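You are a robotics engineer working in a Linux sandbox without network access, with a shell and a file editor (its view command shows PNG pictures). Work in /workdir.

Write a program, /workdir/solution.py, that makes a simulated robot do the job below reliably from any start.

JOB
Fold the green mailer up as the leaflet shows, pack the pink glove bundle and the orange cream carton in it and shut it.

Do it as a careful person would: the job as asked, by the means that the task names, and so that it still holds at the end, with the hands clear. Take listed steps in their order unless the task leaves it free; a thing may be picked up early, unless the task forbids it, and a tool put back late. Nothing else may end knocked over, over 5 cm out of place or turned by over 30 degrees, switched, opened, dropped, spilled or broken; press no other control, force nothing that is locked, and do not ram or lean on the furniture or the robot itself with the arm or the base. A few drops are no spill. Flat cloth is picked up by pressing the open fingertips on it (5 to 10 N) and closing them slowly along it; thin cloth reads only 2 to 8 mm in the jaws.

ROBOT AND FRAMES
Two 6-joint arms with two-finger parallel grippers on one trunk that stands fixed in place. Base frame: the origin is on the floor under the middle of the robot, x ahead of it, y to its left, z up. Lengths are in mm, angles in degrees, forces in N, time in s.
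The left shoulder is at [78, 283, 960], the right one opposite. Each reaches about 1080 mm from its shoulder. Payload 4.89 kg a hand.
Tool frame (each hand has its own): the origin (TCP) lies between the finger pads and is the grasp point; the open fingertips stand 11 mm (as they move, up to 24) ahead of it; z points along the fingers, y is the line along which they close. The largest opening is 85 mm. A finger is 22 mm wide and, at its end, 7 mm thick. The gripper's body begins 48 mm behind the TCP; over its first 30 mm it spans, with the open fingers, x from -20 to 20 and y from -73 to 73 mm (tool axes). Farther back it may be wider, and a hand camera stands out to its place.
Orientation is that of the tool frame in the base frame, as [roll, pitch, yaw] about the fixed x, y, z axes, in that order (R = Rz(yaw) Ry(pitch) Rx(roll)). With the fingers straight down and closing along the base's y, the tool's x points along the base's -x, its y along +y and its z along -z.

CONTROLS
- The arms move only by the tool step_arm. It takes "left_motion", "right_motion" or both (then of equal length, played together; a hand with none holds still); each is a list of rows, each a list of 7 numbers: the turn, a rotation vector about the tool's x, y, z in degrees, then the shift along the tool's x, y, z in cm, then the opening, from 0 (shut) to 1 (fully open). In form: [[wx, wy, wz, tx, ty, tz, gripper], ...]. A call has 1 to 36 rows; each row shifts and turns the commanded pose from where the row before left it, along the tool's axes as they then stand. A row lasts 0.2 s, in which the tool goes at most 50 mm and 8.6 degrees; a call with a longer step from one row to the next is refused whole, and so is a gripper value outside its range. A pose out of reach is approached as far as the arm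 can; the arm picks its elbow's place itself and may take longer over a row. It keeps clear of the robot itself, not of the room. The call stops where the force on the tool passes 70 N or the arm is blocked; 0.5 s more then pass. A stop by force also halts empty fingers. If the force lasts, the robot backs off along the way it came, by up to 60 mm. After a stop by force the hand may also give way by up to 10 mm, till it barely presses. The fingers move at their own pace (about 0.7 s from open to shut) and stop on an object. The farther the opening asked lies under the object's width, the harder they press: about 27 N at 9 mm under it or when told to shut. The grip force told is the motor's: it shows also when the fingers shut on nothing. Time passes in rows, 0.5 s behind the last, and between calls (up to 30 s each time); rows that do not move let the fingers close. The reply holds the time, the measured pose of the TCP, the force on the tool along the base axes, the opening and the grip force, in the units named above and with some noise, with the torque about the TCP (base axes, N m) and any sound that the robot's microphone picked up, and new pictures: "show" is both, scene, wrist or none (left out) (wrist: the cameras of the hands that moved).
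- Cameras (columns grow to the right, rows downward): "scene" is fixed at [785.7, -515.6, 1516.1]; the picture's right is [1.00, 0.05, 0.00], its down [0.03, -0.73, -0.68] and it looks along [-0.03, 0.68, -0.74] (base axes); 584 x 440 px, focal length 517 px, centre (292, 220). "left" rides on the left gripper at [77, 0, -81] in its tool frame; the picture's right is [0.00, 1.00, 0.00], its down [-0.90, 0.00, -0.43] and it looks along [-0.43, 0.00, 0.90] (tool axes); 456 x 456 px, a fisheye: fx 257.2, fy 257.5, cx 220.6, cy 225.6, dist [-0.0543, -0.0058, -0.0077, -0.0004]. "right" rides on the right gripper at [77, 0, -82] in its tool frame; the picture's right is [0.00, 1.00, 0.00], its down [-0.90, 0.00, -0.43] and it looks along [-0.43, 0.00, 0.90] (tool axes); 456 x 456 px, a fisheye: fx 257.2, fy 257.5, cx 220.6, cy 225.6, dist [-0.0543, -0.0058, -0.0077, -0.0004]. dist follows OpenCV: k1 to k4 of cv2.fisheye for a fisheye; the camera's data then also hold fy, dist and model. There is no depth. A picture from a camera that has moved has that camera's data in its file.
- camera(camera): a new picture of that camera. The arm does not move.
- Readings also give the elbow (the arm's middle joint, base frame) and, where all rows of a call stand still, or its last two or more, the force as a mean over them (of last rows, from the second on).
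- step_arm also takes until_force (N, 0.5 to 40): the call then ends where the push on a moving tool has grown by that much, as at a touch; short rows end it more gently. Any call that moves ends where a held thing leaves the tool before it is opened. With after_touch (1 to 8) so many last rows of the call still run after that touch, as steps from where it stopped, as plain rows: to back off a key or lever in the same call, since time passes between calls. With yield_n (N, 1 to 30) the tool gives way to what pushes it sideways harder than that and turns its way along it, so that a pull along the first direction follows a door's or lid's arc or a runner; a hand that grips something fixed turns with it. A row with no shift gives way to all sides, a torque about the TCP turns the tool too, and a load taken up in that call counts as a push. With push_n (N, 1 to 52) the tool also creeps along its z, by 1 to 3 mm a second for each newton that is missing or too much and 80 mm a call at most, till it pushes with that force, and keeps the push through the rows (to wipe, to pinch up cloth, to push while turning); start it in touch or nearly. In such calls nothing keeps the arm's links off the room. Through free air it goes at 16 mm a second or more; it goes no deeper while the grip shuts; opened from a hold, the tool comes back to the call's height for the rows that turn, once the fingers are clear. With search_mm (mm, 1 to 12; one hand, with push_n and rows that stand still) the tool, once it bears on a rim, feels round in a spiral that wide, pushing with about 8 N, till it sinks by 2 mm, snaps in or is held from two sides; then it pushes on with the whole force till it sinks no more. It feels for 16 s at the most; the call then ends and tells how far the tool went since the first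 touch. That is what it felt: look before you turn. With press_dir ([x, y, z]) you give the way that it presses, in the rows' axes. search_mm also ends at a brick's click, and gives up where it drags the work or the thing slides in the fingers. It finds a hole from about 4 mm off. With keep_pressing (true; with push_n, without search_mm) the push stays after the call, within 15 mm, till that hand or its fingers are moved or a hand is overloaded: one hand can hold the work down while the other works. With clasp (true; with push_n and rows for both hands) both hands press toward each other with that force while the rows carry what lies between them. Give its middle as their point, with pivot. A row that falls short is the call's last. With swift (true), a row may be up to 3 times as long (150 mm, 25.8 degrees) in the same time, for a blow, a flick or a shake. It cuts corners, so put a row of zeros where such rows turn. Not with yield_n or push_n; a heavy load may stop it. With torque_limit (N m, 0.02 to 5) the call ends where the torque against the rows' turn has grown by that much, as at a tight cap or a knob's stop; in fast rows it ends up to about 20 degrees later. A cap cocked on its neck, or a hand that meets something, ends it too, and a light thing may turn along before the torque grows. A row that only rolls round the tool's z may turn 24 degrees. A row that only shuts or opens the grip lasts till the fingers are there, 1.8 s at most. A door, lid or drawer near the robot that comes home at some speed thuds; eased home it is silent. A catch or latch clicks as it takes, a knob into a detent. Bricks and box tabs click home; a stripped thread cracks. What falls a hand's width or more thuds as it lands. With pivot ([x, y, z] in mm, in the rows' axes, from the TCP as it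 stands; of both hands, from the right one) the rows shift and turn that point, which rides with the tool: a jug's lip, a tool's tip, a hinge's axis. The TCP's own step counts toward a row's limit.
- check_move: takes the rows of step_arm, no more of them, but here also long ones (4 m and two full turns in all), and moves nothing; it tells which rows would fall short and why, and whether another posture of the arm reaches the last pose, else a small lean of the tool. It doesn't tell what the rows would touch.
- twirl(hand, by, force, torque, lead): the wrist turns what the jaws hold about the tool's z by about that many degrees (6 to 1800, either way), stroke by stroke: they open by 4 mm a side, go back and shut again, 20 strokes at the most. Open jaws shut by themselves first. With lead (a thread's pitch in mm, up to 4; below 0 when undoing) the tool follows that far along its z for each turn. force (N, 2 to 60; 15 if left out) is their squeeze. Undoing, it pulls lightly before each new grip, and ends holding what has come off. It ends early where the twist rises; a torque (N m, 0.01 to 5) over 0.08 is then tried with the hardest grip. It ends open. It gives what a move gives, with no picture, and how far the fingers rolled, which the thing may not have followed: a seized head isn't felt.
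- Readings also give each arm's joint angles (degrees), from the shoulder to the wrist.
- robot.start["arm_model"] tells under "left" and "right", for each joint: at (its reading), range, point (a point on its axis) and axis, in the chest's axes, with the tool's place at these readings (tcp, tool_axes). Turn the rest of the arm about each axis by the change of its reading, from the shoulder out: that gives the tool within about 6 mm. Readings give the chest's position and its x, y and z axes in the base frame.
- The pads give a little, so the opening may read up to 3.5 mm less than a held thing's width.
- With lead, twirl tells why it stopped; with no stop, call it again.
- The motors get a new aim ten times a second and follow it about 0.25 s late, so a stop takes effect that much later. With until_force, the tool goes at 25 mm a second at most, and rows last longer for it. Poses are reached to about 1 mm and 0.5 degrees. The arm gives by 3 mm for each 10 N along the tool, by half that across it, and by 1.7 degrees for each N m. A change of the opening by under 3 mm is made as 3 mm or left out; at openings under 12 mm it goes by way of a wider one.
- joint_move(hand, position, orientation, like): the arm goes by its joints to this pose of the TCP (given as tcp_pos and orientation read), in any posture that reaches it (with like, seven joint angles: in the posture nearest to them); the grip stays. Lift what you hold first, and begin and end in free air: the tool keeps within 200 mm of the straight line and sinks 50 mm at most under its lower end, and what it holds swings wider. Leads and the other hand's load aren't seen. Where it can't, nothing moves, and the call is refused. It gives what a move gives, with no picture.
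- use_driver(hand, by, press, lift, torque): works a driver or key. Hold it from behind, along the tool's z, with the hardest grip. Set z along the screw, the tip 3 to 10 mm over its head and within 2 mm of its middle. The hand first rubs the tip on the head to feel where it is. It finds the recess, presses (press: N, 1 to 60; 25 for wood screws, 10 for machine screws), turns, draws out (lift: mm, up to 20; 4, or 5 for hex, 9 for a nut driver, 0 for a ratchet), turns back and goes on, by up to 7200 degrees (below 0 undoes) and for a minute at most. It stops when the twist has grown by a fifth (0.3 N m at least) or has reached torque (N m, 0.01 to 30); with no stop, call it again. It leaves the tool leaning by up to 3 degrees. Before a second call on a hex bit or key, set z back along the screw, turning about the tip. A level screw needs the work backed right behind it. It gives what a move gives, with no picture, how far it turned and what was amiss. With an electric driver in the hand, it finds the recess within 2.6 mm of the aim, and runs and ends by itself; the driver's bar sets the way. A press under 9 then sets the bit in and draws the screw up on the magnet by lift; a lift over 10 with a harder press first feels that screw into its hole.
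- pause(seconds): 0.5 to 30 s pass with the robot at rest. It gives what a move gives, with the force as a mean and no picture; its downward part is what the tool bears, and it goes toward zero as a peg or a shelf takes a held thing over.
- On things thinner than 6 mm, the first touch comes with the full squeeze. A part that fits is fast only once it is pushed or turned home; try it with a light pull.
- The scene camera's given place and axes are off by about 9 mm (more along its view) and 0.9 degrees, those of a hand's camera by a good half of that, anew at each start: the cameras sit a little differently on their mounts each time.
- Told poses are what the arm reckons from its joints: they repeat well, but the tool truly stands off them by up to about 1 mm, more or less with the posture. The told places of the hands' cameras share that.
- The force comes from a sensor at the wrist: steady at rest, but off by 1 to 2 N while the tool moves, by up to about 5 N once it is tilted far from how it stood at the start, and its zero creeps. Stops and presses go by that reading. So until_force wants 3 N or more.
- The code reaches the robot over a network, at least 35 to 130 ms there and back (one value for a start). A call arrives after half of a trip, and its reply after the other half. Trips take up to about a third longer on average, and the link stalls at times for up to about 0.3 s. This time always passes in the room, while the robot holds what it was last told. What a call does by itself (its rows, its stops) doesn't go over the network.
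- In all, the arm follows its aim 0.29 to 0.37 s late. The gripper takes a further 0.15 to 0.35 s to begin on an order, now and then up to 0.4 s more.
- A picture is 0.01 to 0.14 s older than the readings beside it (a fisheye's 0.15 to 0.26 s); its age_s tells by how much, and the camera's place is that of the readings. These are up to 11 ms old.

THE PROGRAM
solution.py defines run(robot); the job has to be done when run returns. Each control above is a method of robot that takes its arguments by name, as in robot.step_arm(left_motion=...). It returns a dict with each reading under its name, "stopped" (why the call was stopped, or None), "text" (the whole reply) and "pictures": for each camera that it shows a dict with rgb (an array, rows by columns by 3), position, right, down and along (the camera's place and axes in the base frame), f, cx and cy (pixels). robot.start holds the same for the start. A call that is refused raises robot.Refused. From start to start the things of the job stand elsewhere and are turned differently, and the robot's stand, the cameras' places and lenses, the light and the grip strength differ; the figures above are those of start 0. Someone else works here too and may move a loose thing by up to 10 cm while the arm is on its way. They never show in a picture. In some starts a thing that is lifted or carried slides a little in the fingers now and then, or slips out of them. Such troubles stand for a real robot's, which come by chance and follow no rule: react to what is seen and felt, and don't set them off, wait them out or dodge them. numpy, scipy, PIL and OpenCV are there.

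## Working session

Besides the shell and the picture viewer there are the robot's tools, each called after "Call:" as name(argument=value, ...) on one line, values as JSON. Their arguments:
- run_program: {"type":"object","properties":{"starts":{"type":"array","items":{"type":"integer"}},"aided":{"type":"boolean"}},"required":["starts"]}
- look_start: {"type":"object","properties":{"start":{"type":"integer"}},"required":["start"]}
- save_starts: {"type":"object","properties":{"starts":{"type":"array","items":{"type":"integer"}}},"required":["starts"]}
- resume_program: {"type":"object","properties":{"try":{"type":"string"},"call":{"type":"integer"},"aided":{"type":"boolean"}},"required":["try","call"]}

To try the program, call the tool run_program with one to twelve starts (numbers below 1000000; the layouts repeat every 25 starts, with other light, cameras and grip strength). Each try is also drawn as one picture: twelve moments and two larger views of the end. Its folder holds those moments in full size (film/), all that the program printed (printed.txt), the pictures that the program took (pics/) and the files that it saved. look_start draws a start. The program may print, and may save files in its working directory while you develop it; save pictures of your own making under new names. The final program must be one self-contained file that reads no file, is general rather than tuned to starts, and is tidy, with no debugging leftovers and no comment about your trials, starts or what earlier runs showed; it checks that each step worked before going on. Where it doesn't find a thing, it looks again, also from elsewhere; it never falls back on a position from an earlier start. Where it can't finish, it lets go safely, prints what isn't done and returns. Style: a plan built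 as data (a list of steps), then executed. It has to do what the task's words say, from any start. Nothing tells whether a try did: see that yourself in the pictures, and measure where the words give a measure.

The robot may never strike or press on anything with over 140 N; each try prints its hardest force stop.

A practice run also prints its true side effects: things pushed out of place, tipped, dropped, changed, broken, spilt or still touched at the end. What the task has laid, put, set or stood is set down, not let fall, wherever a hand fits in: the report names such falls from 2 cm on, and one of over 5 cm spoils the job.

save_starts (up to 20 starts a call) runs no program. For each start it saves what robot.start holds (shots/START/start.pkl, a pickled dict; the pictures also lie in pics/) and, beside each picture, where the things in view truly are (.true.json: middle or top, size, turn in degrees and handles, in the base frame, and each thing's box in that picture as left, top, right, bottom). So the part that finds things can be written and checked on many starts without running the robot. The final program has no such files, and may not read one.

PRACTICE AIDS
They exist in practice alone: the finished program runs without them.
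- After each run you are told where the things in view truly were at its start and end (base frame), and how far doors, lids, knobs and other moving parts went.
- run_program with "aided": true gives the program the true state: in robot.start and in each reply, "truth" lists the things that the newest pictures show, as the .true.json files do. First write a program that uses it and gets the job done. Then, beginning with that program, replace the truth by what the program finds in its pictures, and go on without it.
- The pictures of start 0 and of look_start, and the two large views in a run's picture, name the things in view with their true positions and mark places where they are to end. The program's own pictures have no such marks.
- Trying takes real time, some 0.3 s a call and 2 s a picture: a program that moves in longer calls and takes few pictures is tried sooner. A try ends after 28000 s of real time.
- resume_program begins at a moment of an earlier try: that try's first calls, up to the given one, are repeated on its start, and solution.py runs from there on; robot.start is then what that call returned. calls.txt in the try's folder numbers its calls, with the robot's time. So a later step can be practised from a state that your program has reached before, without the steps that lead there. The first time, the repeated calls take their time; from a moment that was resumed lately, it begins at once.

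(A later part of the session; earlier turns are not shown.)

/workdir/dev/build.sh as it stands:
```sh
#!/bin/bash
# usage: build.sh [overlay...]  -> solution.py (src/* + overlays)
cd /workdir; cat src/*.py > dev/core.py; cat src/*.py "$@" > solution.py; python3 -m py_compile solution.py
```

```bash
cd /workdir; cat src/70_packing.py; cat dev/aid.py
```

```text
# ---------------------------------------------------------------- packing

CARRY = WALL + 18       # height of a carried thing's underside
DRAW = 42               # how far a thing that lies out of reach is drawn nearer
GRASPS = (              # the hand's lean, its offset toward the thing's near end, and its slant toward the arm
    (0, 0, 0), (15, 0, 0), (30, 0, 0), (38, 10, 0), (38, 22, 0), (38, 22, 4), (38, 25, 8))


def find(bench, good):
    """Look for a thing with all cameras, and if need be from above the tray and from above the box."""
    behind = moved(bench.mailer, 150 * X)
    for hand, point in ((None, None), (bench.tray_hand, bench.tray_middle), (bench.near_hand, behind)):
        if hand and (lookout := next(bench.lookouts(hand, point + 80 * Z), None)) is not None:
            bench.park(OTHER[hand])
            bench.travel(hand, lookout, 260, WIDE)
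        sightings = [bench.sighted(good, view) for view in bench.views("scene", *SIDE)]
        for pose, share in sorted(sightings, key=lambda sighting: -sighting[1]):
            if share > 0.4 and (inverse(bench.edge) @ pose)[0, 3] > 0:
                return pose
    raise Failed(f"the {good.name} is not in sight")


def grasp_on(bench, hand, good, pose):
    """The most upright grasp across a thing that the hand reaches."""
    way = pose[:3, 3] - bench.hands.arms[hand].base
    pose = pose if way @ pose[:3, 0] > 0 else pose @ turn(Z, 180)
    for lean, offset, slant in GRASPS:
        slant *= np.sign(way @ pose[:3, 1])
        axes = spin(X, slant) @ pointing(slant, lean, 180)
        grasp = pose @ tips_on(np.array([-offset, 0, 3 if lean else 7.5]), Z, axes, good.width + 12)
        if bench.reaches(hand, [shift(8 * unit(way)) @ raised(grasp, 45), grasp]):
            return grasp
    return None


def side_of(bench, pose):
    return "left" if (inverse(bench.mailer) @ pose)[1, 3] > 0 else "right"


def nudge(bench, hand, point, axes, change):
    """Press the fingertips on what lies at this point and slide it by this change of pose."""
    hands, tips = bench.hands, tips_on(point, Z, axes)
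    bench.travel(hand, raised(tips, 30), CARRY + 30, 0)
    hands.go(hand, [raised(tips, 2)], pace=5, until_force=6)
    hands.press(hand, 9, rest=6)
    say(bench, "nudging", hand, (hands.pose(hand) - tips)[:3, 3], look=hand)
    hands.press(hand, 9, [change @ hands.aim[hand]], pace=5, swing=3)
    say(bench, "nudged", hand, (hands.pose(hand) - tips)[:3, 3], look=hand)
    bench.lift_off(hand, CARRY)


def draw_nearer(bench, hand, good, pose, view):
    """Slide a far thing toward the hand's arm; with its tray, if it lies on that. Gives its new pose."""
    on_tray = pose[2, 3] > bench.state["z"]
    way = bearing(pose[:3, 3] - bench.hands.arms[hand].base)
    lengthwise = pose[:3, 0] * np.sign(pose[:3, 0] @ heading(way))
    change = shift(-DRAW * (lengthwise if on_tray and bench.drawn else heading(way)))
    spots = [moved(pose, good.height * Z) + share * change[:3, 3] for share in (0.2, 0.5)]
    if with_tray := on_tray and not bench.drawn:
        ring = np.array([12 * heading(angle) for angle in range(0, 360, 30)])
        spots = bench.tray_middle - 38 * heading(way) + sorted(product(range(-90, 91, 6), range(-90, 91, 6), [0]),
                                                               key=np.linalg.norm)
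        spots = spots[view.sample(view.blue, view.project(bench.state, spots[:, None] + ring)).min(axis=1) > 0.5]
    for lean, spot in product((30, 45, 58), spots[:20]):
        axes = pointing(way, lean, 180 if lean < 50 else 90 * SIDE[hand])
        if bench.reaches(hand, [raised(tips_on(spot, Z, axes), height) for height in (CARRY, 0)]):
            nudge(bench, hand, spot, axes, change)
            if with_tray:
                bench.drawn, bench.tray = True, moved(change, bench.tray)
            return change @ pose
    raise Failed(f"the {good.name} lies out of reach")


def pick(bench, hand, good, pose):
    """Look closely, take the thing gently by its sides and lift it."""
    hands = bench.hands
    for _ in range(9):
        if (grasp := grasp_on(bench, hand, good, pose)) is not None:
            hover = raised(grasp, 45)
        else:
            base = hands.arms[hand].base * (1, 1, 0) + bench.state["z"] * Z
            way = pose[:3, 3] - base
            hover = frame(pointing(bearing(way), 30, 180), base + 850 * unit(way) + 160 * Z)
        crossing = side_of(bench, hands.aim[hand]) != side_of(bench, pose)
        bench.travel(hand, hover, 260 if crossing else 120, good.width + 24)
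        view, = bench.views(hand)
        seen, share = bench.sighted(good, view)
        say(bench, f"close look {share:.2f}", hand, share and seen[:3, 3], (inverse(pose) @ hover)[:3, 2] * 100, look=hand)
        if share < 0.6:
            pose = find(bench, good)
        elif np.linalg.norm((seen - pose)[:3, 3]) > 8:
            pose = seen
        elif (grasp := grasp_on(bench, hand, good, seen)) is None:
            pose = draw_nearer(bench, hand, good, seen, view)
        else:
            break
    else:
        raise Failed(f"the {good.name} keeps eluding the hand")
    bench.travel(hand, raised(grasp, 30))
    if hands.go(hand, [grasp], pace=6, until_force=8) and hands.pose(hand)[2, 3] > grasp[2, 3] + 3:
        raise Failed(f"the fingers do not get down beside the {good.name}")
    for opening in range(good.width - 2, good.height - 6, -3):
        hands.grip(hand, opening)
        if hands.holds(hand):
            break
    say(bench, "gripped", hand, hands.reply[f"{hand}_grasp_force"])
    bench.loads[hand] = inverse(seen) @ grasp
    hands.go(hand, [raised(grasp, 40)], pace=15, laden=True)
    if not hands.holds(hand):
        raise Failed(f"the {good.name} is not in the hand")


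def lower(bench, hand, goal):
    """Lower what the hand holds till it bears. Tells whether that is at its goal."""
    hands = bench.hands
    hands.go(hand, [raised(goal, 25)], pace=5, until_force=6, laden=True)
    hands.go(hand, [raised(goal, -3)], pace=3, until_force=5, laden=True)
    say(bench, "down", hand, hands.pose(hand)[2, 3] - goal[2, 3], look=hand)
    return hands.pose(hand)[2, 3] - goal[2, 3] < 18


def release(bench, hand, spread):
    bench.hands.grip(hand, min(WIDE, bench.hands.width(hand) + spread))
    bench.loads.pop(hand, None)


def lay_nearer(bench, hand):
    """Lay what the hand holds on a free place between the tray and the box."""
    things = [view.blue | GLOVES.pixels(view) | CARTON.pixels(view) for view in bench.seen]
    taken = np.vstack([bench.tray, bench.rims(), patches(bench.seen, things, bench.state)[0]])
    held = bench.loads[hand]
    ends = moved(inverse(bench.edge), [bench.tray_middle, bench.mailer[:3, 3]])[:, 1]
    spots = [bench.edge @ shift((inset, along, 0)) for inset in (70, 100, 130) for along in np.linspace(*ends, 25)]
    for spot in sorted(spots, key=lambda spot: -min(100, clearance(spot[:3, 3], taken)))[:12]:
        for goal in (spot @ held, spot @ turn(Z, 180) @ held):
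            if goal[:3, 2] @ spot[:3, 0] > -0.01 and bench.reaches(hand, [raised(goal, 45), goal]):
                bench.travel(hand, raised(goal, 45), laden=True)
                lower(bench, hand, goal)
                release(bench, hand, 20)
                bench.lift_off(hand, CARRY)
                return
    raise Failed("there is no free place to lay a thing down")


def way_in(bench, hand, held, side):
    """Tool poses that bring a held thing from this side round the lid's wing and into the box, if within reach."""
    s = SIDE[side]
    held = turn(Z, 180 * (held[0, 0] > 0)) @ held       # the hand's camera trails
    stations = (((35, s * 170, CARRY), 45), ((-45, s * 88, CARRY), 45), ((-58, s * 35, CARRY), 80),
                ((-8, 0, CARRY), 90), ((0, 0, bench.stack), 90), ((10, 0, CARRY), 90))
    *path, beyond = (bench.mailer @ frame(spin(Z, -s * yaw), place) @ held for place, yaw in stations)
    return path if held[2, 2] < -0.999 and bench.reaches(hand, [*path, beyond]) else None


def leave_box(bench, hand):
    axes = bench.hands.aim[hand][:3, :3]
    bench.hands.go(hand, [frame(axes, moved(bench.mailer, (x, 0, CARRY + 30))) for x in (-8, -80)], pace=15)
    bench.watch(hand)


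def put_in(bench, hand, side):
    """Carry what the hand holds into the box and set it down there. Tells whether that could be done."""
    if (path := way_in(bench, hand, bench.loads[hand], side)) is None:
        return False
    bench.hands.travel(hand, path[0], path[0][2, 3], laden=True)
    bench.measure("lid")
    if (path := way_in(bench, hand, bench.loads[hand], side)) is None:
        return False
    bench.hands.go(hand, path[:-1], laden=True)
    if bench.measure() > 20 or not lower(bench, hand, path[-1]):
        bench.hands.go(hand, path[-2::-1], laden=True)
        return False
    release(bench, hand, 6)
    bench.lift_off(hand, 30)
    leave_box(bench, hand)
    return True


def fetch(bench, good, pose):
    """Bring a thing into the box, or else nearer to it: it fits in only under an upright hand."""
    hand = side = side_of(bench, pose)
    for packer in (OTHER[side], side):
        grasp = grasp_on(bench, packer, good, pose)
        if grasp is not None and way_in(bench, packer, inverse(pose) @ grasp, side):
            hand = packer
    bench.watch(OTHER[hand], 170 if hand == side else 360)
    pick(bench, hand, good, pose)
    if not put_in(bench, hand, side):
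        lay_nearer(bench, hand)


def pack(bench, good):
    """Lay a thing lengthwise in the middle of the box, where the lid's flap and wings pass it."""
    for _ in range(6):
        bench.measure("lid")
        bench.check_place()
        pose = find(bench, good)
        lie = inverse(bench.mailer) @ pose
        say(bench, "found", "right", lie[:3, 3], round(bearing(lie[:, 0])))
        if not bench.in_box(pose):
            fetch(bench, good, pose)
        elif (abs(moved(lie, good.points)[:, :2]) > (45, 70)).any():
            hand, middle = bench.near_hand, frame(spin(Z, np.sign(lie[1, 0]) * 90), lie[2, 3] * Z)
            axes = bench.from_side(hand, 0)
            bench.travel(hand, frame(axes, moved(bench.mailer, (-80, 0, CARRY + 30))), 150, 12)
            nudge(bench, hand, moved(pose, good.height * Z), axes, bench.mailer @ middle @ inverse(pose))
            leave_box(bench, hand)
        else:
            bench.stack += good.height
            return
    raise Failed(f"the {good.name} does not lie in the box")


# ---- development overlay
import pickle, traceback
np.set_printoptions(precision=1, suppress=True, linewidth=200)
def log(*a):
    with open('log.txt', 'a') as f: print(*a, file=f)
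def short(n): return ''.join(w[0] for w in n.split())
class Spy:
    def __init__(s, robot, n=0):
        s.r, s.start, s.Refused, s.n, s.seen, s.t = robot, robot.start, robot.Refused, n, {}, 0
    def __getattr__(s, name):
        def call(**k):
            if name != 'camera': s.seen = {}
            r = getattr(s.r, name)(**k); s.n += 1; s.t = r.get('t', s.t)
            if name == 'camera': s.seen.update({t['name']: t for t in r.get('truth') or []})
            for l in r['text'].split('\n'):
                if any(w in l for w in ('sound', 'heard', 'click', 'thud', 'short', 'reach')) and name != 'check_move': log(f'   [{s.n}] ', l[:250])
            if r.get('stopped'): log(f'   [{s.n}] stopped', r['stopped'][:110])
            return r
        return call
def truth_line(bench):
    seen = bench.robot.seen; m = seen.get('green mailer')
    if not seen: return ''
    G = ''.join(f" {n[0]}({t['centre'][0]:.0f},{t['centre'][1]:.0f},{t['centre'][2]:.0f} y{wrapped(t['yaw'] + 90, 180):.0f} t{t.get('tilt')})" for n, t in seen.items() if n[:4] in ('pink', 'oran') and bench.state['tuck flap'])
    return G + ' TRUE ' + (f"{m['centre'][0]:.0f},{m['centre'][1]:.0f},{m['centre'][2]:.0f} y{wrapped(m['yaw'] + 90):.0f} t{m['tilt']} " if m else '') + ' '.join(f"{short(n[13:])}={t['now']:.0f}" for n, t in sorted(seen.items()) if 'now' in t and n.startswith('green') and abs(t['now']) > 1.6 and not (bench.state['left wall top'] and bench.state['right wall top'] and len(n.split()) == 5 and 'wing' not in n and abs(t['now'] - 90) < 7))
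def say(bench, tag, hand, *more, look=None):
    h = bench.hands; R = bench.mailer[:3, :3].T
    if look: bench.views(*([look] if isinstance(look, str) else look))
    log(f"[{bench.robot.n}] {tag} {hand[0]} p{(inverse(bench.mailer) @ h.pose(hand))[:3, 3]} e{R @ (h.pose(hand) - h.aim[hand])[:3, 3]} F{R @ h.force(hand)} w{h.width(hand)} oF{R @ h.force(OTHER[hand])}", *more, truth_line(bench) if look else '')
def note(bench, views, folds):
    s = bench.state
    log(f"[{bench.robot.n}] seen {s['x']:.1f},{s['y']:.1f},{s['z']:.1f} y{s['yaw']:.1f}", *[f'{short(n)}={s[n]:.1f}' for n in dict.fromkeys(folds)], 'misfit', *[f'{v.misfit(s):.3f}' for v in views], truth_line(bench))
    with open('fits.pkl', 'ab') as f: pickle.dump((bench.robot.n, [(v.camera, v.told) for v in views], dict(s)), f)
Bench.note = note
def snapshot(bench):
    d = {k: v for k, v in vars(bench).items() if k not in ('robot', 'hands', 'seen')}
    d['hands'] = {k: v for k, v in vars(bench.hands).items() if k not in ('robot', 'arms', 'reply', 'heard')}
    d['start'] = {k: bench.robot.start[k] for k in ('arm_model', 'chest axes', 'chest position')}
    with open('snaps.pkl', 'ab') as f: pickle.dump((bench.robot.n, d), f)
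SNAP, FIRST, LAST = None, 0, 99
import builtins
def print(*a, **k):
    if 'file' not in k: log('>>', *a)
    builtins.print(*a, **k)
plain_run, PlainBench = run, Bench
def run(robot):
    global PLAN, Bench
    robot = Spy(robot)
    if SNAP:
        import base64
        robot.n, d = pickle.loads(base64.b64decode(SNAP)); robot.start = {**robot.start, **d.pop('start')}
        def Bench(robot):
            bench = PlainBench(robot); vars(bench.hands).update(d.pop('hands')); vars(bench).update(d); return bench
    def logged(i, words, action):
        def step(bench, *args):
            try: action(bench, *args)
            except Exception as e:
                log(f'XX [{robot.n}]', '<'.join(f'{f.name}:{f.lineno}' for f in traceback.extract_tb(e.__traceback__)[:0:-1]), *[(inverse(bench.mailer) @ bench.hands.pose(h))[:3, 3] for h in SIDE]); raise
            snapshot(bench)
            log(f'== [{robot.n}] t={robot.t:.0f} #{i}', words)
            if action is survey: log('edge', round(bearing(bench.edge[:, 0])), 'n.p %.0f' % (bench.edge[:3, 3] @ bench.edge[:3, 0]), 'tray', bench.tray_middle, np.array(cv2.minAreaRect(bench.tray[:, :2].astype(np.float32))[1]))
        return step
    PLAN = [(w, logged(i, w, a), *rest) for i, (w, a, *rest) in enumerate(PLAN)][FIRST:LAST]
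    try: plain_run(robot)
    except Exception: log(traceback.format_exc()[-900:])
```

```bash
cd /workdir; for i in $(seq 1 56); do if pgrep -f dev/dry.py >/dev/null; then sleep 10; else break; fi; done; cut -c1-220 tmp/dry8.txt
```

```text
0 (645,164 i136) p:r0 o:r38 (spot 125,110) o:r0 | #3llow=814@slip_under:1019
1 (695,221 i112) p:r30 (spot 103,107) p:r0 drag o:r38 (spot 96,98) o:r0 | #3llow=814@slip_under:1019 #12rlow=808@hold_down:815 #15rlow=808@hold_down:815
2 (645,164 i136) p:r0 o:r38 (spot 128,106) o:r0 | #3llow=814@slip_under:1019 #13relbow=15@pick:1304
3 (623,149 i160) p:r0 o:r38 (spot 222,103) o:r0 | #3llow=814@slip_under:1019
4 (643,166 i136) drag p:r38 (spot 125,113) p:r0 o:r38 (spot 125,113) o:r0 | #3llow=814@slip_under:1019
5 (643,166 i136) drag p:r38 (spot 114,103) p:r0 o:r15 (spot 114,103) o:r0 | #3llow=814@slip_under:1019
6 (644,165 i136) p:r0 o:r38 (spot 129,106) o:r0 | #3llow=814@slip_under:1019 #13relbow=14@pick:1304
7 (630,143 i160) p:r0 o:r30 (spot 136,104) o:r0 | #3llow=814@slip_under:1019
8 (642,167 i136) p:r0 o:r38 (spot 135,114) o:r0 | #3llow=814@slip_under:1019 #13relbow=10@pick:1304
9 (626,146 i160) p:r0 o:r30 (spot 169,117) o:r0 | #3llow=814@slip_under:1019
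10 (496,-4 i160) p:r0 o:r0 | #1lplate=48@raise_front_wall:969 #3llow=814@slip_under:1019
11 (646,163 i136) p:r0 o:r38 (spot 139,102) o:r0 | #3llow=814@slip_under:1019 #13relbow=15@pick:1304
12 (546,-13 i160) p:r0 o:r0 | #1lplate=68@raise_front_wall:969 #3llow=814@slip_under:1019
13 (593,109 i160) p:r0 o:r15 (spot 179,107) o:r0 | #3llow=814@slip_under:1019
14 (646,162 i136) p:r0 o:r30 (spot 100,104) o:r0 | #3llow=814@slip_under:1019 #14relbow=16@pick:1304
15 (628,144 i160) p:r0 o:r15 (spot 126,106) o:r0 | #3llow=814@slip_under:1019 #14relbow=17@pick:1304
16 (661,185 i112) p:r15 (spot 96,92) p:r0 o:r38 (spot 96,92) o:r0 | #3llow=814@slip_under:1019 #12rlow=814@hold_down:815 #15rlow=814@hold_down:815
17 (663,253 i112) p:r15 (spot 91,85) p:r0 drag o:r38 (spot 86,80) o:r0 | #3llow=814@slip_under:1019 #12rlow=801@hold_down:815 #15rlow=801@hold_down:815
18 (625,147 i160) p:r0 o:r30 (spot 154,109) o:r0 | #3llow=814@slip_under:1019
19 (644,165 i136) p:r0 o:r38 (spot 129,106) o:r0 | #3llow=814@slip_under:1019 #13relbow=15@pick:1304
20 (647,162 i136) p:r0 o:r30 (spot 103,110) o:r0 | #3llow=814@slip_under:1019 #14relbow=17@pick:1304
21 (596,4 i160) p:r0 o:r0 | #3llow=814@slip_under:1019
22 (496,-18 i160) p:r0 o:r0 | #1lplate=50@raise_front_wall:969 #3llow=814@slip_under:1019
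23 (625,147 i160) p:r0 o:r30 (spot 181,109) o:r0 | #3llow=814@slip_under:1019
24 (546,-5 i160) p:r0 o:r0 | #1lplate=62@raise_front_wall:969 #3llow=814@slip_under:1019
```

```bash
cd /workdir; cp -r src bak/src_ctx8a; dev/build.sh dev/aid.py; wc solution.py
```

```text
 1572  8993 75291 solution.py
```

Call:
run_program(starts=[138,135,137,147,126,141,142,129], aided=true)

```text
start 138: the program ran to its end; ended at 864 s after 460 calls; force stops 0; side effects: none; picture: runs/038_start138/film.png
truly, at the start (base frame, mm): green mailer middle [686.0, 46.0, 731.0], turned -14.0 degrees; pink glove bundle middle [880.0, -217.0, 743.0], turned -45.0 degrees; green mailer inside top [686.0, 50.0, 733.0], turned -14.0 degrees; orange cream carton middle [979.0, -118.0, 743.0], turned -45.0 degrees; green mailer left lid wing middle [629.0, 240.0, 731.0], turned to 0.0 degrees (shut 90.0, open 0.0); green mailer lid middle [727.0, 216.0, 731.0], turned to -0.0 degrees (shut 90.0, open 0.0); green mailer tuck flap middle [746.0, 296.0, 731.0], turned to -0.0 degrees (shut 90.0, open 0.0); green mailer back wall middle [706.0, 132.0, 731.0], turned to -0.0 degrees (shut 90.0, open 0.0); green mailer left back ear middle [599.0, 156.0, 731.0], turned to 0.0 degrees (shut 90.0, open 0.0); green mailer right lid wing middle [824.0, 193.0, 731.0], turned to 0.0 degrees (shut 90.0, open 0.0); green mailer right back ear middle [813.0, 105.0, 731.0], turned to 0.0 degrees (shut 90.0, open 0.0); green mailer left outer wall middle [569.0, 74.0, 731.0], turned to -0.0 degrees (shut 90.0, open 0.0); green mailer front wall middle [665.0, -39.0, 731.0], turned to 0.0 degrees (shut 90.0, open 0.0); green mailer left wall top middle [535.0, 83.0, 731.0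], turned to 0.0 degrees (shut 90.0, open 0.0); green mailer right front ear middle [772.0, -64.0, 731.0], turned to -0.0 degrees (shut 90.0, open 0.0); green mailer left inner wall middle [502.0, 91.0, 731.0], turned to 0.0 degrees (shut 90.0, open 0.0)
truly, at the end (base frame, mm): green mailer right wall top middle [611.0, 28.0, 794.0], turned to 93.5 degrees (shut 90.0, open 0.0); green mailer left wall top middle [614.0, 198.0, 794.0], turned to 93.5 degrees (shut 90.0, open 0.0); green mailer right outer wall middle [611.0, 25.0, 763.0], turned to 89.6 degrees (shut 90.0, open 0.0); green mailer right lid wing middle [612.0, 38.0, 769.0], turned to 94.2 degrees (shut 90.0, open 0.0); green mailer right inner wall middle [611.0, 32.0, 763.0], turned to 85.9 degrees (shut 90.0, open 0.0); green mailer left outer wall middle [614.0, 202.0, 763.0], turned to 89.6 degrees (shut 90.0, open 0.0); green mailer left lid wing middle [615.0, 190.0, 769.0], turned to 89.0 degrees (shut 90.0, open 0.0); green mailer left inner wall middle [614.0, 194.0, 763.0], turned to 85.8 degrees (shut 90.0, open 0.0); green mailer lid middle [613.0, 113.0, 792.0], turned to 91.3 degrees (shut 90.0, open 0.0); green mailer front wall middle [556.0, 114.0, 763.0], turned to 89.3 degrees (shut 90.0, open 0.0); green mailer back wall middle [668.0, 112.0, 763.0], turned to 91.0 degrees (shut 90.0, open 0.0); small blue tray middle [929.0, -167.0, 734.0], turned -45.0 degrees
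truly, parts that move: green mailer left lid wing turns from 90 (shut) to 0 (open) degrees: 0 at the start, 0 to 148.1 on the way, 89 at the end; green mailer lid turns from 90 (shut) to 0 (open) degrees: -0 at the start, -44.6 to 91.3 on the way, 91.3 at the end; green mailer tuck flap turns from 90 (shut) to 0 (open) degrees: -0 at the start, -0.1 to 112.6 on the way, 88.3 at the end; green mailer back wall turns from 90 (shut) to 0 (open) degrees: -0 at the start, -0 to 136.2 on the way, 91 at the end; green mailer left back ear turns from 90 (shut) to 0 (open) degrees: 0 at the start, -2.4 to 153.7 on the way, 89.5 at the end; green mailer right lid wing turns from 90 (shut) to 0 (open) degrees: 0 at the start, -1.1 to 157.9 on the way, 94.2 at the end; green mailer right back ear turns from 90 (shut) to 0 (open) degrees: 0 at the start, -2.4 to 161 on the way, 89.5 at the end; green mailer left outer wall turns from 90 (shut) to 0 (open) degrees: -0 at the start, -0 to 90.3 on the way, 89.6 at the end
Could not pack the orange cream carton: the orange cream carton is not in the hand
The mailer is folded, packed and shut.

start 135: the program ran to its end; ended at 855 s after 445 calls; force stops 0; side effects: none; picture: runs/038_start135/film.png
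truly, at the start (base frame, mm): green mailer middle [491.0, -284.0, 731.0], turned -139.0 degrees; pink glove bundle middle [490.0, -647.0, 743.0], turned 168.0 degrees; green mailer inside top [493.0, -287.0, 733.0], turned -139.0 degrees; orange cream carton middle [460.0, -784.0, 743.0], turned 168.0 degrees; stock card middle [240.0, -967.0, 851.0], turned -176.0 degrees; rubber stamp middle [280.0, -1167.0, 889.0], turned 180.0 degrees; dust cloth middle [-67.0, -999.0, 851.0], its own corners [[54.0, -882.0, 851.0], [-184.0, -886.0, 852.0], [-183.0, -1107.0, 851.0], [55.0, -1104.0, 851.0]], 100% lying open; green mailer left front ear middle [517.0, -146.0, 731.0], turned to -0.0 degrees (shut 90.0, open 0.0); green mailer front wall middle [433.0, -217.0, 731.0], turned to 0.0 degrees (shut 90.0, open 0.0); green mailer left outer wall middle [581.0, -206.0, 731.0], turned to -0.0 degrees (shut 90.0, open 0.0); green mailer left wall top middle [608.0, -183.0, 731.0], turned to 0.0 degrees (shut 90.0, open 0.0); green mailer left inner wall middle [634.0, -160.0, 731.0], turned to 0.0 degrees (shut 90.0, open 0.0); green mailer right front ear middle [351.0, -290.0, 731.0], turned to -0.0 degrees (shut 90.0, open 0.0); top chest drawer middle [-50.0, -1013.0, 724.0], slid to 0.0 (shut 0.0, open 313.0); green mailer left back ear middle [630.0, -278.0, 731.0], turned to 0.0 degrees (shut 90.0, open 0.0); green mailer back wall middle [548.0, -351.0, 731.0], turned to -0.0 degrees (shut 90.0, open 0.0)
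truly, at the end (base frame, mm): green mailer right wall top middle [508.0, -88.0, 794.0], turned to 92.4 degrees (shut 90.0, open 0.0); green mailer left wall top middle [519.0, 82.0, 794.0], turned to 92.4 degrees (shut 90.0, open 0.0); green mailer right outer wall middle [508.0, -92.0, 763.0], turned to 89.6 degrees (shut 90.0, open 0.0); green mailer left outer wall middle [519.0, 85.0, 763.0], turned to 89.6 degrees (shut 90.0, open 0.0); green mailer right lid wing middle [509.0, -79.0, 769.0], turned to 92.8 degrees (shut 90.0, open 0.0); green mailer right inner wall middle [508.0, -85.0, 763.0], turned to 86.9 degrees (shut 90.0, open 0.0); green mailer left lid wing middle [520.0, 72.0, 769.0], turned to 92.8 degrees (shut 90.0, open 0.0); green mailer left inner wall middle [519.0, 78.0, 763.0], turned to 86.9 degrees (shut 90.0, open 0.0); green mailer lid middle [514.0, -3.0, 792.0], turned to 91.2 degrees (shut 90.0, open 0.0); green mailer front wall middle [457.0, 0.0, 763.0], turned to 89.3 degrees (shut 90.0, open 0.0); green mailer back wall middle [569.0, -7.0, 763.0], turned to 91.0 degrees (shut 90.0, open 0.0)
truly, parts that move: green mailer left front ear turns from 90 (shut) to 0 (open) degrees: -0 at the start, -25.7 to 155.6 on the way, 89.5 at the end; green mailer front wall turns from 90 (shut) to 0 (open) degrees: 0 at the start, 0 to 145.6 on the way, 89.3 at the end; green mailer left outer wall turns from 90 (shut) to 0 (open) degrees: -0 at the start, -0 to 90.6 on the way, 89.6 at the end; green mailer left wall top turns from 90 (shut) to 0 (open) degrees: 0 at the start, 0 to 94.1 on the way, 92.4 at the end; green mailer left inner wall turns from 90 (shut) to 0 (open) degrees: 0 at the start, 0 to 110.3 on the way, 86.9 at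 the end; green mailer right front ear turns from 90 (shut) to 0 (open) degrees: -0 at the start, -25.7 to 161.7 on the way, 89.5 at the end; top chest drawer slides from 0 (shut) to 313 (open) mm: 0 at the start, 0 to 0 on the way, 0 at the end; green mailer left back ear turns from 90 (shut) to 0 (open) degrees: 0 at the start, -1.9 to 159.9 on the way, 89.5 at the end
Could not pack the orange cream carton: what the hand held has slipped out
The mailer is folded, packed and shut.

start 137: the program ran to its end; ended at 813 s after 431 calls; force stops 0; side effects: none; picture: runs/038_start137/film.png
truly, at the start (base frame, mm): green mailer middle [513.0, -313.0, 731.0], turned -106.0 degrees; pink glove bundle middle [510.0, -646.0, 743.0], turned -89.0 degrees; green mailer inside top [517.0, -314.0, 733.0], turned -106.0 degrees; orange cream carton middle [650.0, -645.0, 743.0], turned -89.0 degrees; stock card middle [290.0, -917.0, 851.0], turned -176.0 degrees; green mailer left front ear middle [460.0, -183.0, 731.0], turned to -0.0 degrees (shut 90.0, open 0.0); green mailer left inner wall middle [565.0, -131.0, 731.0], turned to 0.0 degrees (shut 90.0, open 0.0); green mailer left wall top middle [555.0, -164.0, 731.0], turned to 0.0 degrees (shut 90.0, open 0.0); green mailer left outer wall middle [546.0, -197.0, 731.0], turned to -0.0 degrees (shut 90.0, open 0.0); dust cloth middle [-17.0, -949.0, 851.0], its own corners [[104.0, -832.0, 851.0], [-134.0, -836.0, 852.0], [-133.0, -1057.0, 851.0], [105.0, -1054.0, 851.0]], 100% lying open; rubber stamp middle [330.0, -1117.0, 889.0], turned 180.0 degrees; green mailer front wall middle [428.0, -289.0, 731.0], turned to 0.0 degrees (shut 90.0, open 0.0); green mailer left back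 ear middle [626.0, -231.0, 731.0], turned to 0.0 degrees (shut 90.0, open 0.0); green mailer right inner wall middle [461.0, -494.0, 731.0], turned to 0.0 degrees (shut 90.0, open 0.0); small blue tray middle [580.0, -645.0, 734.0], turned -89.0 degrees; green mailer back wall middle [597.0, -337.0, 731.0], turned to -0.0 degrees (shut 90.0, open 0.0)
truly, at the end (base frame, mm): green mailer right wall top middle [557.0, -98.0, 794.0], turned to 91.8 degrees (shut 90.0, open 0.0); green mailer left wall top middle [558.0, 73.0, 794.0], turned to 93.1 degrees (shut 90.0, open 0.0); green mailer right outer wall middle [557.0, -101.0, 763.0], turned to 89.6 degrees (shut 90.0, open 0.0); green mailer left outer wall middle [558.0, 76.0, 763.0], turned to 89.6 degrees (shut 90.0, open 0.0); green mailer right lid wing middle [559.0, -88.0, 769.0], turned to 92.9 degrees (shut 90.0, open 0.0); green mailer left lid wing middle [559.0, 64.0, 769.0], turned to 92.2 degrees (shut 90.0, open 0.0); green mailer right inner wall middle [557.0, -94.0, 763.0], turned to 87.5 degrees (shut 90.0, open 0.0); green mailer left inner wall middle [558.0, 69.0, 763.0], turned to 86.3 degrees (shut 90.0, open 0.0); green mailer lid middle [558.0, -12.0, 792.0], turned to 91.3 degrees (shut 90.0, open 0.0); green mailer front wall middle [501.0, -12.0, 763.0], turned to 89.4 degrees (shut 90.0, open 0.0); green mailer back wall middle [614.0, -13.0, 763.0], turned to 91.0 degrees (shut 90.0, open 0.0)
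truly, parts that move: green mailer left front ear turns from 90 (shut) to 0 (open) degrees: -0 at the start, -23.2 to 157.6 on the way, 90 at the end; green mailer left inner wall turns from 90 (shut) to 0 (open) degrees: 0 at the start, 0 to 109.6 on the way, 86.3 at the end; green mailer left wall top turns from 90 (shut) to 0 (open) degrees: 0 at the start, 0 to 97.5 on the way, 93.1 at the end; green mailer left outer wall turns from 90 (shut) to 0 (open) degrees: -0 at the start, -0 to 90.5 on the way, 89.6 at the end; green mailer front wall turns from 90 (shut) to 0 (open) degrees: 0 at the start, 0 to 144.8 on the way, 89.4 at the end; green mailer left back ear turns from 90 (shut) to 0 (open) degrees: 0 at the start, -0.4 to 154 on the way, 90 at the end; green mailer right inner wall turns from 90 (shut) to 0 (open) degrees: 0 at the start, 0 to 108.2 on the way, 87.5 at the end; green mailer back wall turns from 90 (shut) to 0 (open) degrees: -0 at the start, -0 to 134.5 on the way, 91 at the end
The mailer is folded, packed and shut.

start 147: the program ran to its end; ended at 811 s after 426 calls; force stops 0; side effects: none; picture: runs/038_start147/film.png
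truly, at the start (base frame, mm): green mailer middle [484.0, -318.0, 731.0], turned -84.0 degrees; pink glove bundle middle [469.0, -625.0, 743.0], turned -90.0 degrees; green mailer inside top [488.0, -317.0, 733.0], turned -84.0 degrees; orange cream carton middle [609.0, -625.0, 743.0], turned -90.0 degrees; stock card middle [240.0, -917.0, 851.0], turned -176.0 degrees; rubber stamp middle [280.0, -1117.0, 889.0], turned 180.0 degrees; green mailer left inner wall middle [463.0, -130.0, 731.0], turned to 0.0 degrees (shut 90.0, open 0.0); small blue tray middle [539.0, -625.0, 734.0], turned -90.0 degrees; green mailer left wall top middle [467.0, -164.0, 731.0], turned to 0.0 degrees (shut 90.0, open 0.0); green mailer left back ear middle [558.0, -199.0, 731.0], turned to 0.0 degrees (shut 90.0, open 0.0); green mailer left lid wing middle [646.0, -199.0, 731.0], turned to 0.0 degrees (shut 90.0, open 0.0); green mailer left outer wall middle [470.0, -198.0, 731.0], turned to -0.0 degrees (shut 90.0, open 0.0); green mailer right inner wall middle [505.0, -506.0, 731.0], turned to 0.0 degrees (shut 90.0, open 0.0); green mailer left front ear middle [385.0, -218.0, 731.0], turned to -0.0 degrees (shut 90.0, open 0.0); green mailer right front ear middle [410.0, -437.0, 731.0], turned to -0.0 degrees (shut 90.0, open 0.0); green mailer right wall top middle [501.0, -472.0, 731.0], turned to 0.0 degrees (shut 90.0, open 0.0)
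truly, at the end (base frame, mm): green mailer right wall top middle [511.0, -102.0, 794.0], turned to 91.9 degrees (shut 90.0, open 0.0); green mailer left wall top middle [516.0, 69.0, 794.0], turned to 93.1 degrees (shut 90.0, open 0.0); green mailer right outer wall middle [511.0, -105.0, 763.0], turned to 89.6 degrees (shut 90.0, open 0.0); green mailer left outer wall middle [516.0, 72.0, 763.0], turned to 89.6 degrees (shut 90.0, open 0.0); green mailer right lid wing middle [513.0, -92.0, 769.0], turned to 94.2 degrees (shut 90.0, open 0.0); green mailer left lid wing middle [517.0, 60.0, 769.0], turned to 92.3 degrees (shut 90.0, open 0.0); green mailer right inner wall middle [511.0, -98.0, 763.0], turned to 87.5 degrees (shut 90.0, open 0.0); green mailer left inner wall middle [516.0, 65.0, 763.0], turned to 86.2 degrees (shut 90.0, open 0.0); green mailer lid middle [514.0, -16.0, 792.0], turned to 91.2 degrees (shut 90.0, open 0.0); green mailer front wall middle [457.0, -15.0, 763.0], turned to 89.3 degrees (shut 90.0, open 0.0); green mailer back wall middle [569.0, -18.0, 763.0], turned to 91.0 degrees (shut 90.0, open 0.0)
truly, parts that move: green mailer left inner wall turns from 90 (shut) to 0 (open) degrees: 0 at the start, 0 to 110.2 on the way, 86.2 at the end; green mailer left wall top turns from 90 (shut) to 0 (open) degrees: 0 at the start, 0 to 97.7 on the way, 93.1 at the end; green mailer left back ear turns from 90 (shut) to 0 (open) degrees: 0 at the start, -2.3 to 155.8 on the way, 89.8 at the end; green mailer left lid wing turns from 90 (shut) to 0 (open) degrees: 0 at the start, 0 to 154.7 on the way, 92.3 at the end; green mailer left outer wall turns from 90 (shut) to 0 (open) degrees: -0 at the start, -0 to 90.5 on the way, 89.6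 at the end; green mailer right inner wall turns from 90 (shut) to 0 (open) degrees: 0 at the start, 0 to 108.8 on the way, 87.5 at the end; green mailer left front ear turns from 90 (shut) to 0 (open) degrees: -0 at the start, -20.7 to 157.1 on the way, 89.8 at the end; green mailer right front ear turns from 90 (shut) to 0 (open) degrees: -0 at the start, -20.7 to 158.7 on the way, 89.5 at the end
The mailer is folded, packed and shut.

start 126: the program ran to its end; ended at 834 s after 446 calls; force stops 0; side effects: none; picture: runs/038_start126/film.png
truly, at the start (base frame, mm): green mailer middle [736.0, 206.0, 731.0], turned -53.0 degrees; pink glove bundle middle [964.0, -30.0, 743.0], turned -39.0 degrees; green mailer inside top [739.0, 209.0, 733.0], turned -53.0 degrees; orange cream carton middle [1052.0, 79.0, 743.0], turned -39.0 degrees; green mailer left inner wall middle [623.0, 358.0, 731.0], turned to 0.0 degrees (shut 90.0, open 0.0); green mailer left wall top middle [643.0, 330.0, 731.0], turned to 0.0 degrees (shut 90.0, open 0.0); green mailer left front ear middle [601.0, 243.0, 731.0], turned to -0.0 degrees (shut 90.0, open 0.0); green mailer left outer wall middle [664.0, 302.0, 731.0], turned to -0.0 degrees (shut 90.0, open 0.0); green mailer left back ear middle [740.0, 346.0, 731.0], turned to 0.0 degrees (shut 90.0, open 0.0); green mailer front wall middle [666.0, 154.0, 731.0], turned to 0.0 degrees (shut 90.0, open 0.0); green mailer right front ear middle [732.0, 66.0, 731.0], turned to -0.0 degrees (shut 90.0, open 0.0)
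truly, at the end (base frame, mm): green mailer right wall top middle [714.0, 132.0, 794.0], turned to 91.9 degrees (shut 90.0, open 0.0); green mailer left wall top middle [716.0, 302.0, 794.0], turned to 92.8 degrees (shut 90.0, open 0.0); green mailer right outer wall middle [714.0, 128.0, 763.0], turned to 89.6 degrees (shut 90.0, open 0.0); green mailer right lid wing middle [716.0, 142.0, 769.0], turned to 94.4 degrees (shut 90.0, open 0.0); green mailer left outer wall middle [716.0, 305.0, 763.0], turned to 89.6 degrees (shut 90.0, open 0.0); green mailer right inner wall middle [714.0, 135.0, 763.0], turned to 87.4 degrees (shut 90.0, open 0.0); green mailer left lid wing middle [717.0, 294.0, 769.0], turned to 89.0 degrees (shut 90.0, open 0.0); green mailer left inner wall middle [716.0, 298.0, 763.0], turned to 86.5 degrees (shut 90.0, open 0.0); green mailer lid middle [716.0, 217.0, 792.0], turned to 91.3 degrees (shut 90.0, open 0.0); green mailer front wall middle [658.0, 217.0, 763.0], turned to 89.3 degrees (shut 90.0, open 0.0); green mailer back wall middle [771.0, 216.0, 763.0], turned to 91.0 degrees (shut 90.0, open 0.0); small blue tray middle [972.0, 9.0, 734.0], turned -37.0 degrees; mailer leaflet middle [1103.0, 555.0, 863.0], turned -48.0 degrees
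truly, parts that move: green mailer left inner wall turns from 90 (shut) to 0 (open) degrees: 0 at the start, 0 to 109.6 on the way, 86.5 at the end; green mailer left wall top turns from 90 (shut) to 0 (open) degrees: 0 at the start, 0 to 96.9 on the way, 92.8 at the end; green mailer left front ear turns from 90 (shut) to 0 (open) degrees: -0 at the start, -21 to 155.9 on the way, 89.5 at the end; green mailer left outer wall turns from 90 (shut) to 0 (open) degrees: -0 at the start, -0 to 90.4 on the way, 89.6 at the end; green mailer left back ear turns from 90 (shut) to 0 (open) degrees: 0 at the start, -1.7 to 157.4 on the way, 89.5 at the end; green mailer front wall turns from 90 (shut) to 0 (open) degrees: 0 at the start, 0 to 143.9 on the way, 89.3 at the end; green mailer right front ear turns from 90 (shut) to 0 (open) degrees: -0 at the start, -21 to 161.4 on the way, 89.5 at the end; green mailer back wall turns from 90 (shut) to 0 (open) degrees: -0 at the start, -0 to 135.7 on the way, 91 at the end
The mailer is folded, packed and shut.

start 141: the program ran to its end; ended at 832 s after 442 calls; force stops 0; side effects: none; picture: runs/038_start141/film.png
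truly, at the start (base frame, mm): green mailer middle [737.0, 233.0, 731.0], turned -57.0 degrees; pink glove bundle middle [921.0, -48.0, 743.0], turned -44.0 degrees; green mailer inside top [740.0, 235.0, 733.0], turned -57.0 degrees; orange cream carton middle [1017.0, 53.0, 743.0], turned -44.0 degrees; green mailer left inner wall middle [635.0, 392.0, 731.0], turned to 0.0 degrees (shut 90.0, open 0.0); green mailer left wall top middle [653.0, 364.0, 731.0], turned to 0.0 degrees (shut 90.0, open 0.0); green mailer left outer wall middle [672.0, 334.0, 731.0], turned to -0.0 degrees (shut 90.0, open 0.0); green mailer left front ear middle [604.0, 279.0, 731.0], turned to -0.0 degrees (shut 90.0, open 0.0); green mailer left back ear middle [750.0, 373.0, 731.0], turned to 0.0 degrees (shut 90.0, open 0.0); green mailer front wall middle [663.0, 186.0, 731.0], turned to 0.0 degrees (shut 90.0, open 0.0); green mailer back wall middle [811.0, 281.0, 731.0], turned to -0.0 degrees (shut 90.0, open 0.0); green mailer left lid wing middle [830.0, 412.0, 731.0], turned to 0.0 degrees (shut 90.0, open 0.0); green mailer lid middle [884.0, 327.0, 731.0], turned to -0.0 degrees (shut 90.0, open 0.0); green mailer right front ear middle [723.0, 94.0, 731.0], turned to -0.0 degrees (shut 90.0, open 0.0); green mailer right outer wall middle [801.0, 132.0, 731.0], turned to -0.0 degrees (shut 90.0, open 0.0); green mailer right back ear middle [869.0, 187.0, 731.0], turned to 0.0 degrees (shut 90.0, open 0.0)
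truly, at the end (base frame, mm): green mailer right wall top middle [666.0, 109.0, 794.0], turned to 92.4 degrees (shut 90.0, open 0.0); green mailer left wall top middle [665.0, 279.0, 794.0], turned to 93.6 degrees (shut 90.0, open 0.0); green mailer left outer wall middle [665.0, 282.0, 763.0], turned to 89.6 degrees (shut 90.0, open 0.0); green mailer right outer wall middle [666.0, 105.0, 763.0], turned to 89.6 degrees (shut 90.0, open 0.0); green mailer left lid wing middle [666.0, 271.0, 769.0], turned to 89.0 degrees (shut 90.0, open 0.0); green mailer right lid wing middle [667.0, 118.0, 769.0], turned to 93.8 degrees (shut 90.0, open 0.0); green mailer right inner wall middle [666.0, 112.0, 763.0], turned to 87.0 degrees (shut 90.0, open 0.0); green mailer left inner wall middle [665.0, 275.0, 763.0], turned to 85.7 degrees (shut 90.0, open 0.0); green mailer lid middle [666.0, 194.0, 792.0], turned to 91.3 degrees (shut 90.0, open 0.0); green mailer front wall middle [609.0, 193.0, 763.0], turned to 89.3 degrees (shut 90.0, open 0.0); green mailer back wall middle [722.0, 194.0, 763.0], turned to 91.0 degrees (shut 90.0, open 0.0); small blue tray middle [969.0, 2.0, 734.0], turned -44.0 degrees; mailer leaflet middle [1014.0, 537.0, 863.0], turned -47.0 degrees
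truly, parts that move: green mailer left inner wall turns from 90 (shut) to 0 (open) degrees: 0 at the start, 0 to 102.8 on the way, 85.7 at the end; green mailer left wall top turns from 90 (shut) to 0 (open) degrees: 0 at the start, 0 to 98 on the way, 93.6 at the end; green mailer left outer wall turns from 90 (shut) to 0 (open) degrees: -0 at the start, -0 to 90.5 on the way, 89.6 at the end; green mailer left front ear turns from 90 (shut) to 0 (open) degrees: -0 at the start, -23.2 to 159.2 on the way, 89.5 at the end; green mailer left back ear turns from 90 (shut) to 0 (open) degrees: 0 at the start, -1.6 to 153.2 on the way, 89.5 at the end; green mailer front wall turns from 90 (shut) to 0 (open) degrees: 0 at the start, 0 to 144.7 on the way, 89.3 at the end; green mailer back wall turns from 90 (shut) to 0 (open) degrees: -0 at the start, -0 to 135.5 on the way, 91 at the end; green mailer left lid wing turns from 90 (shut) to 0 (open) degrees: 0 at the start, 0 to 149.3 on the way, 89 at the end
The mailer is folded, packed and shut.

start 142: the program ran to its end; ended at 832 s after 448 calls; force stops 0; side effects: none; picture: runs/038_start142/film.png
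truly, at the start (base frame, mm): green mailer middle [740.0, 288.0, 731.0], turned -47.0 degrees; pink glove bundle middle [915.0, 31.0, 743.0], turned -45.0 degrees; green mailer inside top [743.0, 291.0, 733.0], turned -47.0 degrees; orange cream carton middle [1014.0, 130.0, 743.0], turned -45.0 degrees; green mailer left inner wall middle [611.0, 426.0, 731.0], turned to 0.0 degrees (shut 90.0, open 0.0); green mailer left front ear middle [601.0, 309.0, 731.0], turned to -0.0 degrees (shut 90.0, open 0.0); green mailer left wall top middle [634.0, 401.0, 731.0], turned to 0.0 degrees (shut 90.0, open 0.0); green mailer left outer wall middle [658.0, 375.0, 731.0], turned to -0.0 degrees (shut 90.0, open 0.0); green mailer left back ear middle [728.0, 427.0, 731.0], turned to 0.0 degrees (shut 90.0, open 0.0); green mailer front wall middle [676.0, 228.0, 731.0], turned to 0.0 degrees (shut 90.0, open 0.0); green mailer back wall middle [804.0, 348.0, 731.0], turned to -0.0 degrees (shut 90.0, open 0.0); green mailer left lid wing middle [799.0, 480.0, 731.0], turned to 0.0 degrees (shut 90.0, open 0.0); green mailer right front ear middle [752.0, 148.0, 731.0], turned to -0.0 degrees (shut 90.0, open 0.0); green mailer lid middle [867.0, 407.0, 731.0], turned to -0.0 degrees (shut 90.0, open 0.0); green mailer right outer wall middle [822.0, 200.0, 731.0], turned to -0.0 degrees (shut 90.0, open 0.0)
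truly, at the end (base frame, mm): green mailer left wall top middle [670.0, 340.0, 794.0], turned to 93.6 degrees (shut 90.0, open 0.0); green mailer right wall top middle [669.0, 170.0, 794.0], turned to 92.7 degrees (shut 90.0, open 0.0); green mailer left outer wall middle [670.0, 343.0, 763.0], turned to 89.6 degrees (shut 90.0, open 0.0); green mailer right outer wall middle [669.0, 166.0, 763.0], turned to 89.6 degrees (shut 90.0, open 0.0); green mailer left lid wing middle [671.0, 332.0, 769.0], turned to 89.4 degrees (shut 90.0, open 0.0); green mailer right lid wing middle [670.0, 179.0, 769.0], turned to 93.0 degrees (shut 90.0, open 0.0); green mailer left inner wall middle [670.0, 336.0, 763.0], turned to 85.7 degrees (shut 90.0, open 0.0); green mailer right inner wall middle [669.0, 173.0, 763.0], turned to 86.6 degrees (shut 90.0, open 0.0); green mailer lid middle [670.0, 255.0, 792.0], turned to 91.3 degrees (shut 90.0, open 0.0); green mailer front wall middle [613.0, 255.0, 763.0], turned to 89.3 degrees (shut 90.0, open 0.0); green mailer back wall middle [725.0, 254.0, 763.0], turned to 91.0 degrees (shut 90.0, open 0.0); small blue tray middle [931.0, 60.0, 734.0], turned -45.0 degrees
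truly, parts that move: green mailer left inner wall turns from 90 (shut) to 0 (open) degrees: 0 at the start, 0 to 109.4 on the way, 85.7 at the end; green mailer left front ear turns from 90 (shut) to 0 (open) degrees: -0 at the start, -20 to 156.8 on the way, 89.5 at the end; green mailer left wall top turns from 90 (shut) to 0 (open) degrees: 0 at the start, 0 to 96.8 on the way, 93.6 at the end; green mailer left outer wall turns from 90 (shut) to 0 (open) degrees: -0 at the start, -0 to 90.5 on the way, 89.6 at the end; green mailer left back ear turns from 90 (shut) to 0 (open) degrees: 0 at the start, -1.7 to 152.2 on the way, 89.5 at the end; green mailer front wall turns from 90 (shut) to 0 (open) degrees: 0 at the start, 0 to 143.6 on the way, 89.3 at the end; green mailer back wall turns from 90 (shut) to 0 (open) degrees: -0 at the start, -0 to 135.6 on the way, 91 at the end; green mailer left lid wing turns from 90 (shut) to 0 (open) degrees: 0 at the start, 0 to 150.1 on the way, 89.4 at the end
The mailer is folded, packed and shut.

start 129: the program ran to its end; ended at 857 s after 458 calls; force stops 0; side effects: none; picture: runs/038_start129/film.png
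truly, at the start (base frame, mm): green mailer middle [752.0, 133.0, 731.0], turned -41.0 degrees; pink glove bundle middle [985.0, -108.0, 743.0], turned -153.0 degrees; green mailer inside top [755.0, 136.0, 733.0], turned -41.0 degrees; orange cream carton middle [1049.0, -232.0, 743.0], turned -153.0 degrees; green mailer left inner wall middle [609.0, 256.0, 731.0], turned to 0.0 degrees (shut 90.0, open 0.0); green mailer left wall top middle [635.0, 234.0, 731.0], turned to 0.0 degrees (shut 90.0, open 0.0); green mailer left outer wall middle [661.0, 211.0, 731.0], turned to -0.0 degrees (shut 90.0, open 0.0); green mailer left back ear middle [725.0, 270.0, 731.0], turned to 0.0 degrees (shut 90.0, open 0.0); green mailer left front ear middle [612.0, 139.0, 731.0], turned to -0.0 degrees (shut 90.0, open 0.0); green mailer left lid wing middle [790.0, 331.0, 731.0], turned to 0.0 degrees (shut 90.0, open 0.0); green mailer back wall middle [809.0, 200.0, 731.0], turned to -0.0 degrees (shut 90.0, open 0.0); green mailer front wall middle [695.0, 66.0, 731.0], turned to 0.0 degrees (shut 90.0, open 0.0); green mailer lid middle [866.0, 265.0, 731.0], turned to -0.0 degrees (shut 90.0, open 0.0)
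truly, at the end (base frame, mm): green mailer right wall top middle [652.0, 83.0, 794.0], turned to 93.5 degrees (shut 90.0, open 0.0); green mailer left wall top middle [658.0, 253.0, 794.0], turned to 93.6 degrees (shut 90.0, open 0.0); green mailer right outer wall middle [652.0, 80.0, 763.0], turned to 89.6 degrees (shut 90.0, open 0.0); green mailer left outer wall middle [659.0, 257.0, 763.0], turned to 89.6 degrees (shut 90.0, open 0.0); green mailer right lid wing middle [653.0, 93.0, 769.0], turned to 93.6 degrees (shut 90.0, open 0.0); green mailer left lid wing middle [659.0, 244.0, 769.0], turned to 91.5 degrees (shut 90.0, open 0.0); green mailer right inner wall middle [652.0, 87.0, 763.0], turned to 85.8 degrees (shut 90.0, open 0.0); green mailer left inner wall middle [658.0, 249.0, 763.0], turned to 85.8 degrees (shut 90.0, open 0.0); green mailer lid middle [656.0, 168.0, 792.0], turned to 91.2 degrees (shut 90.0, open 0.0); green mailer front wall middle [598.0, 170.0, 763.0], turned to 89.3 degrees (shut 90.0, open 0.0); green mailer back wall middle [711.0, 166.0, 763.0], turned to 91.1 degrees (shut 90.0, open 0.0); small blue tray middle [979.0, -177.0, 734.0], turned -146.0 degrees
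truly, parts that move: green mailer left inner wall turns from 90 (shut) to 0 (open) degrees: 0 at the start, 0 to 109.7 on the way, 85.8 at the end; green mailer left wall top turns from 90 (shut) to 0 (open) degrees: 0 at the start, 0 to 96 on the way, 93.6 at the end; green mailer left outer wall turns from 90 (shut) to 0 (open) degrees: -0 at the start, -0 to 90.5 on the way, 89.6 at the end; green mailer left back ear turns from 90 (shut) to 0 (open) degrees: 0 at the start, -2 to 153.6 on the way, 89.5 at the end; green mailer left front ear turns from 90 (shut) to 0 (open) degrees: -0 at the start, -17.3 to 155.7 on the way, 89.5 at the end; green mailer left lid wing turns from 90 (shut) to 0 (open) degrees: 0 at the start, 0 to 153.4 on the way, 91.5 at the end; green mailer back wall turns from 90 (shut) to 0 (open) degrees: -0 at the start, -0 to 135.9 on the way, 91.1 at the end; green mailer front wall turns from 90 (shut) to 0 (open) degrees: 0 at the start, 0 to 142.6 on the way, 89.3 at the end
The mailer is folded, packed and shut.
```

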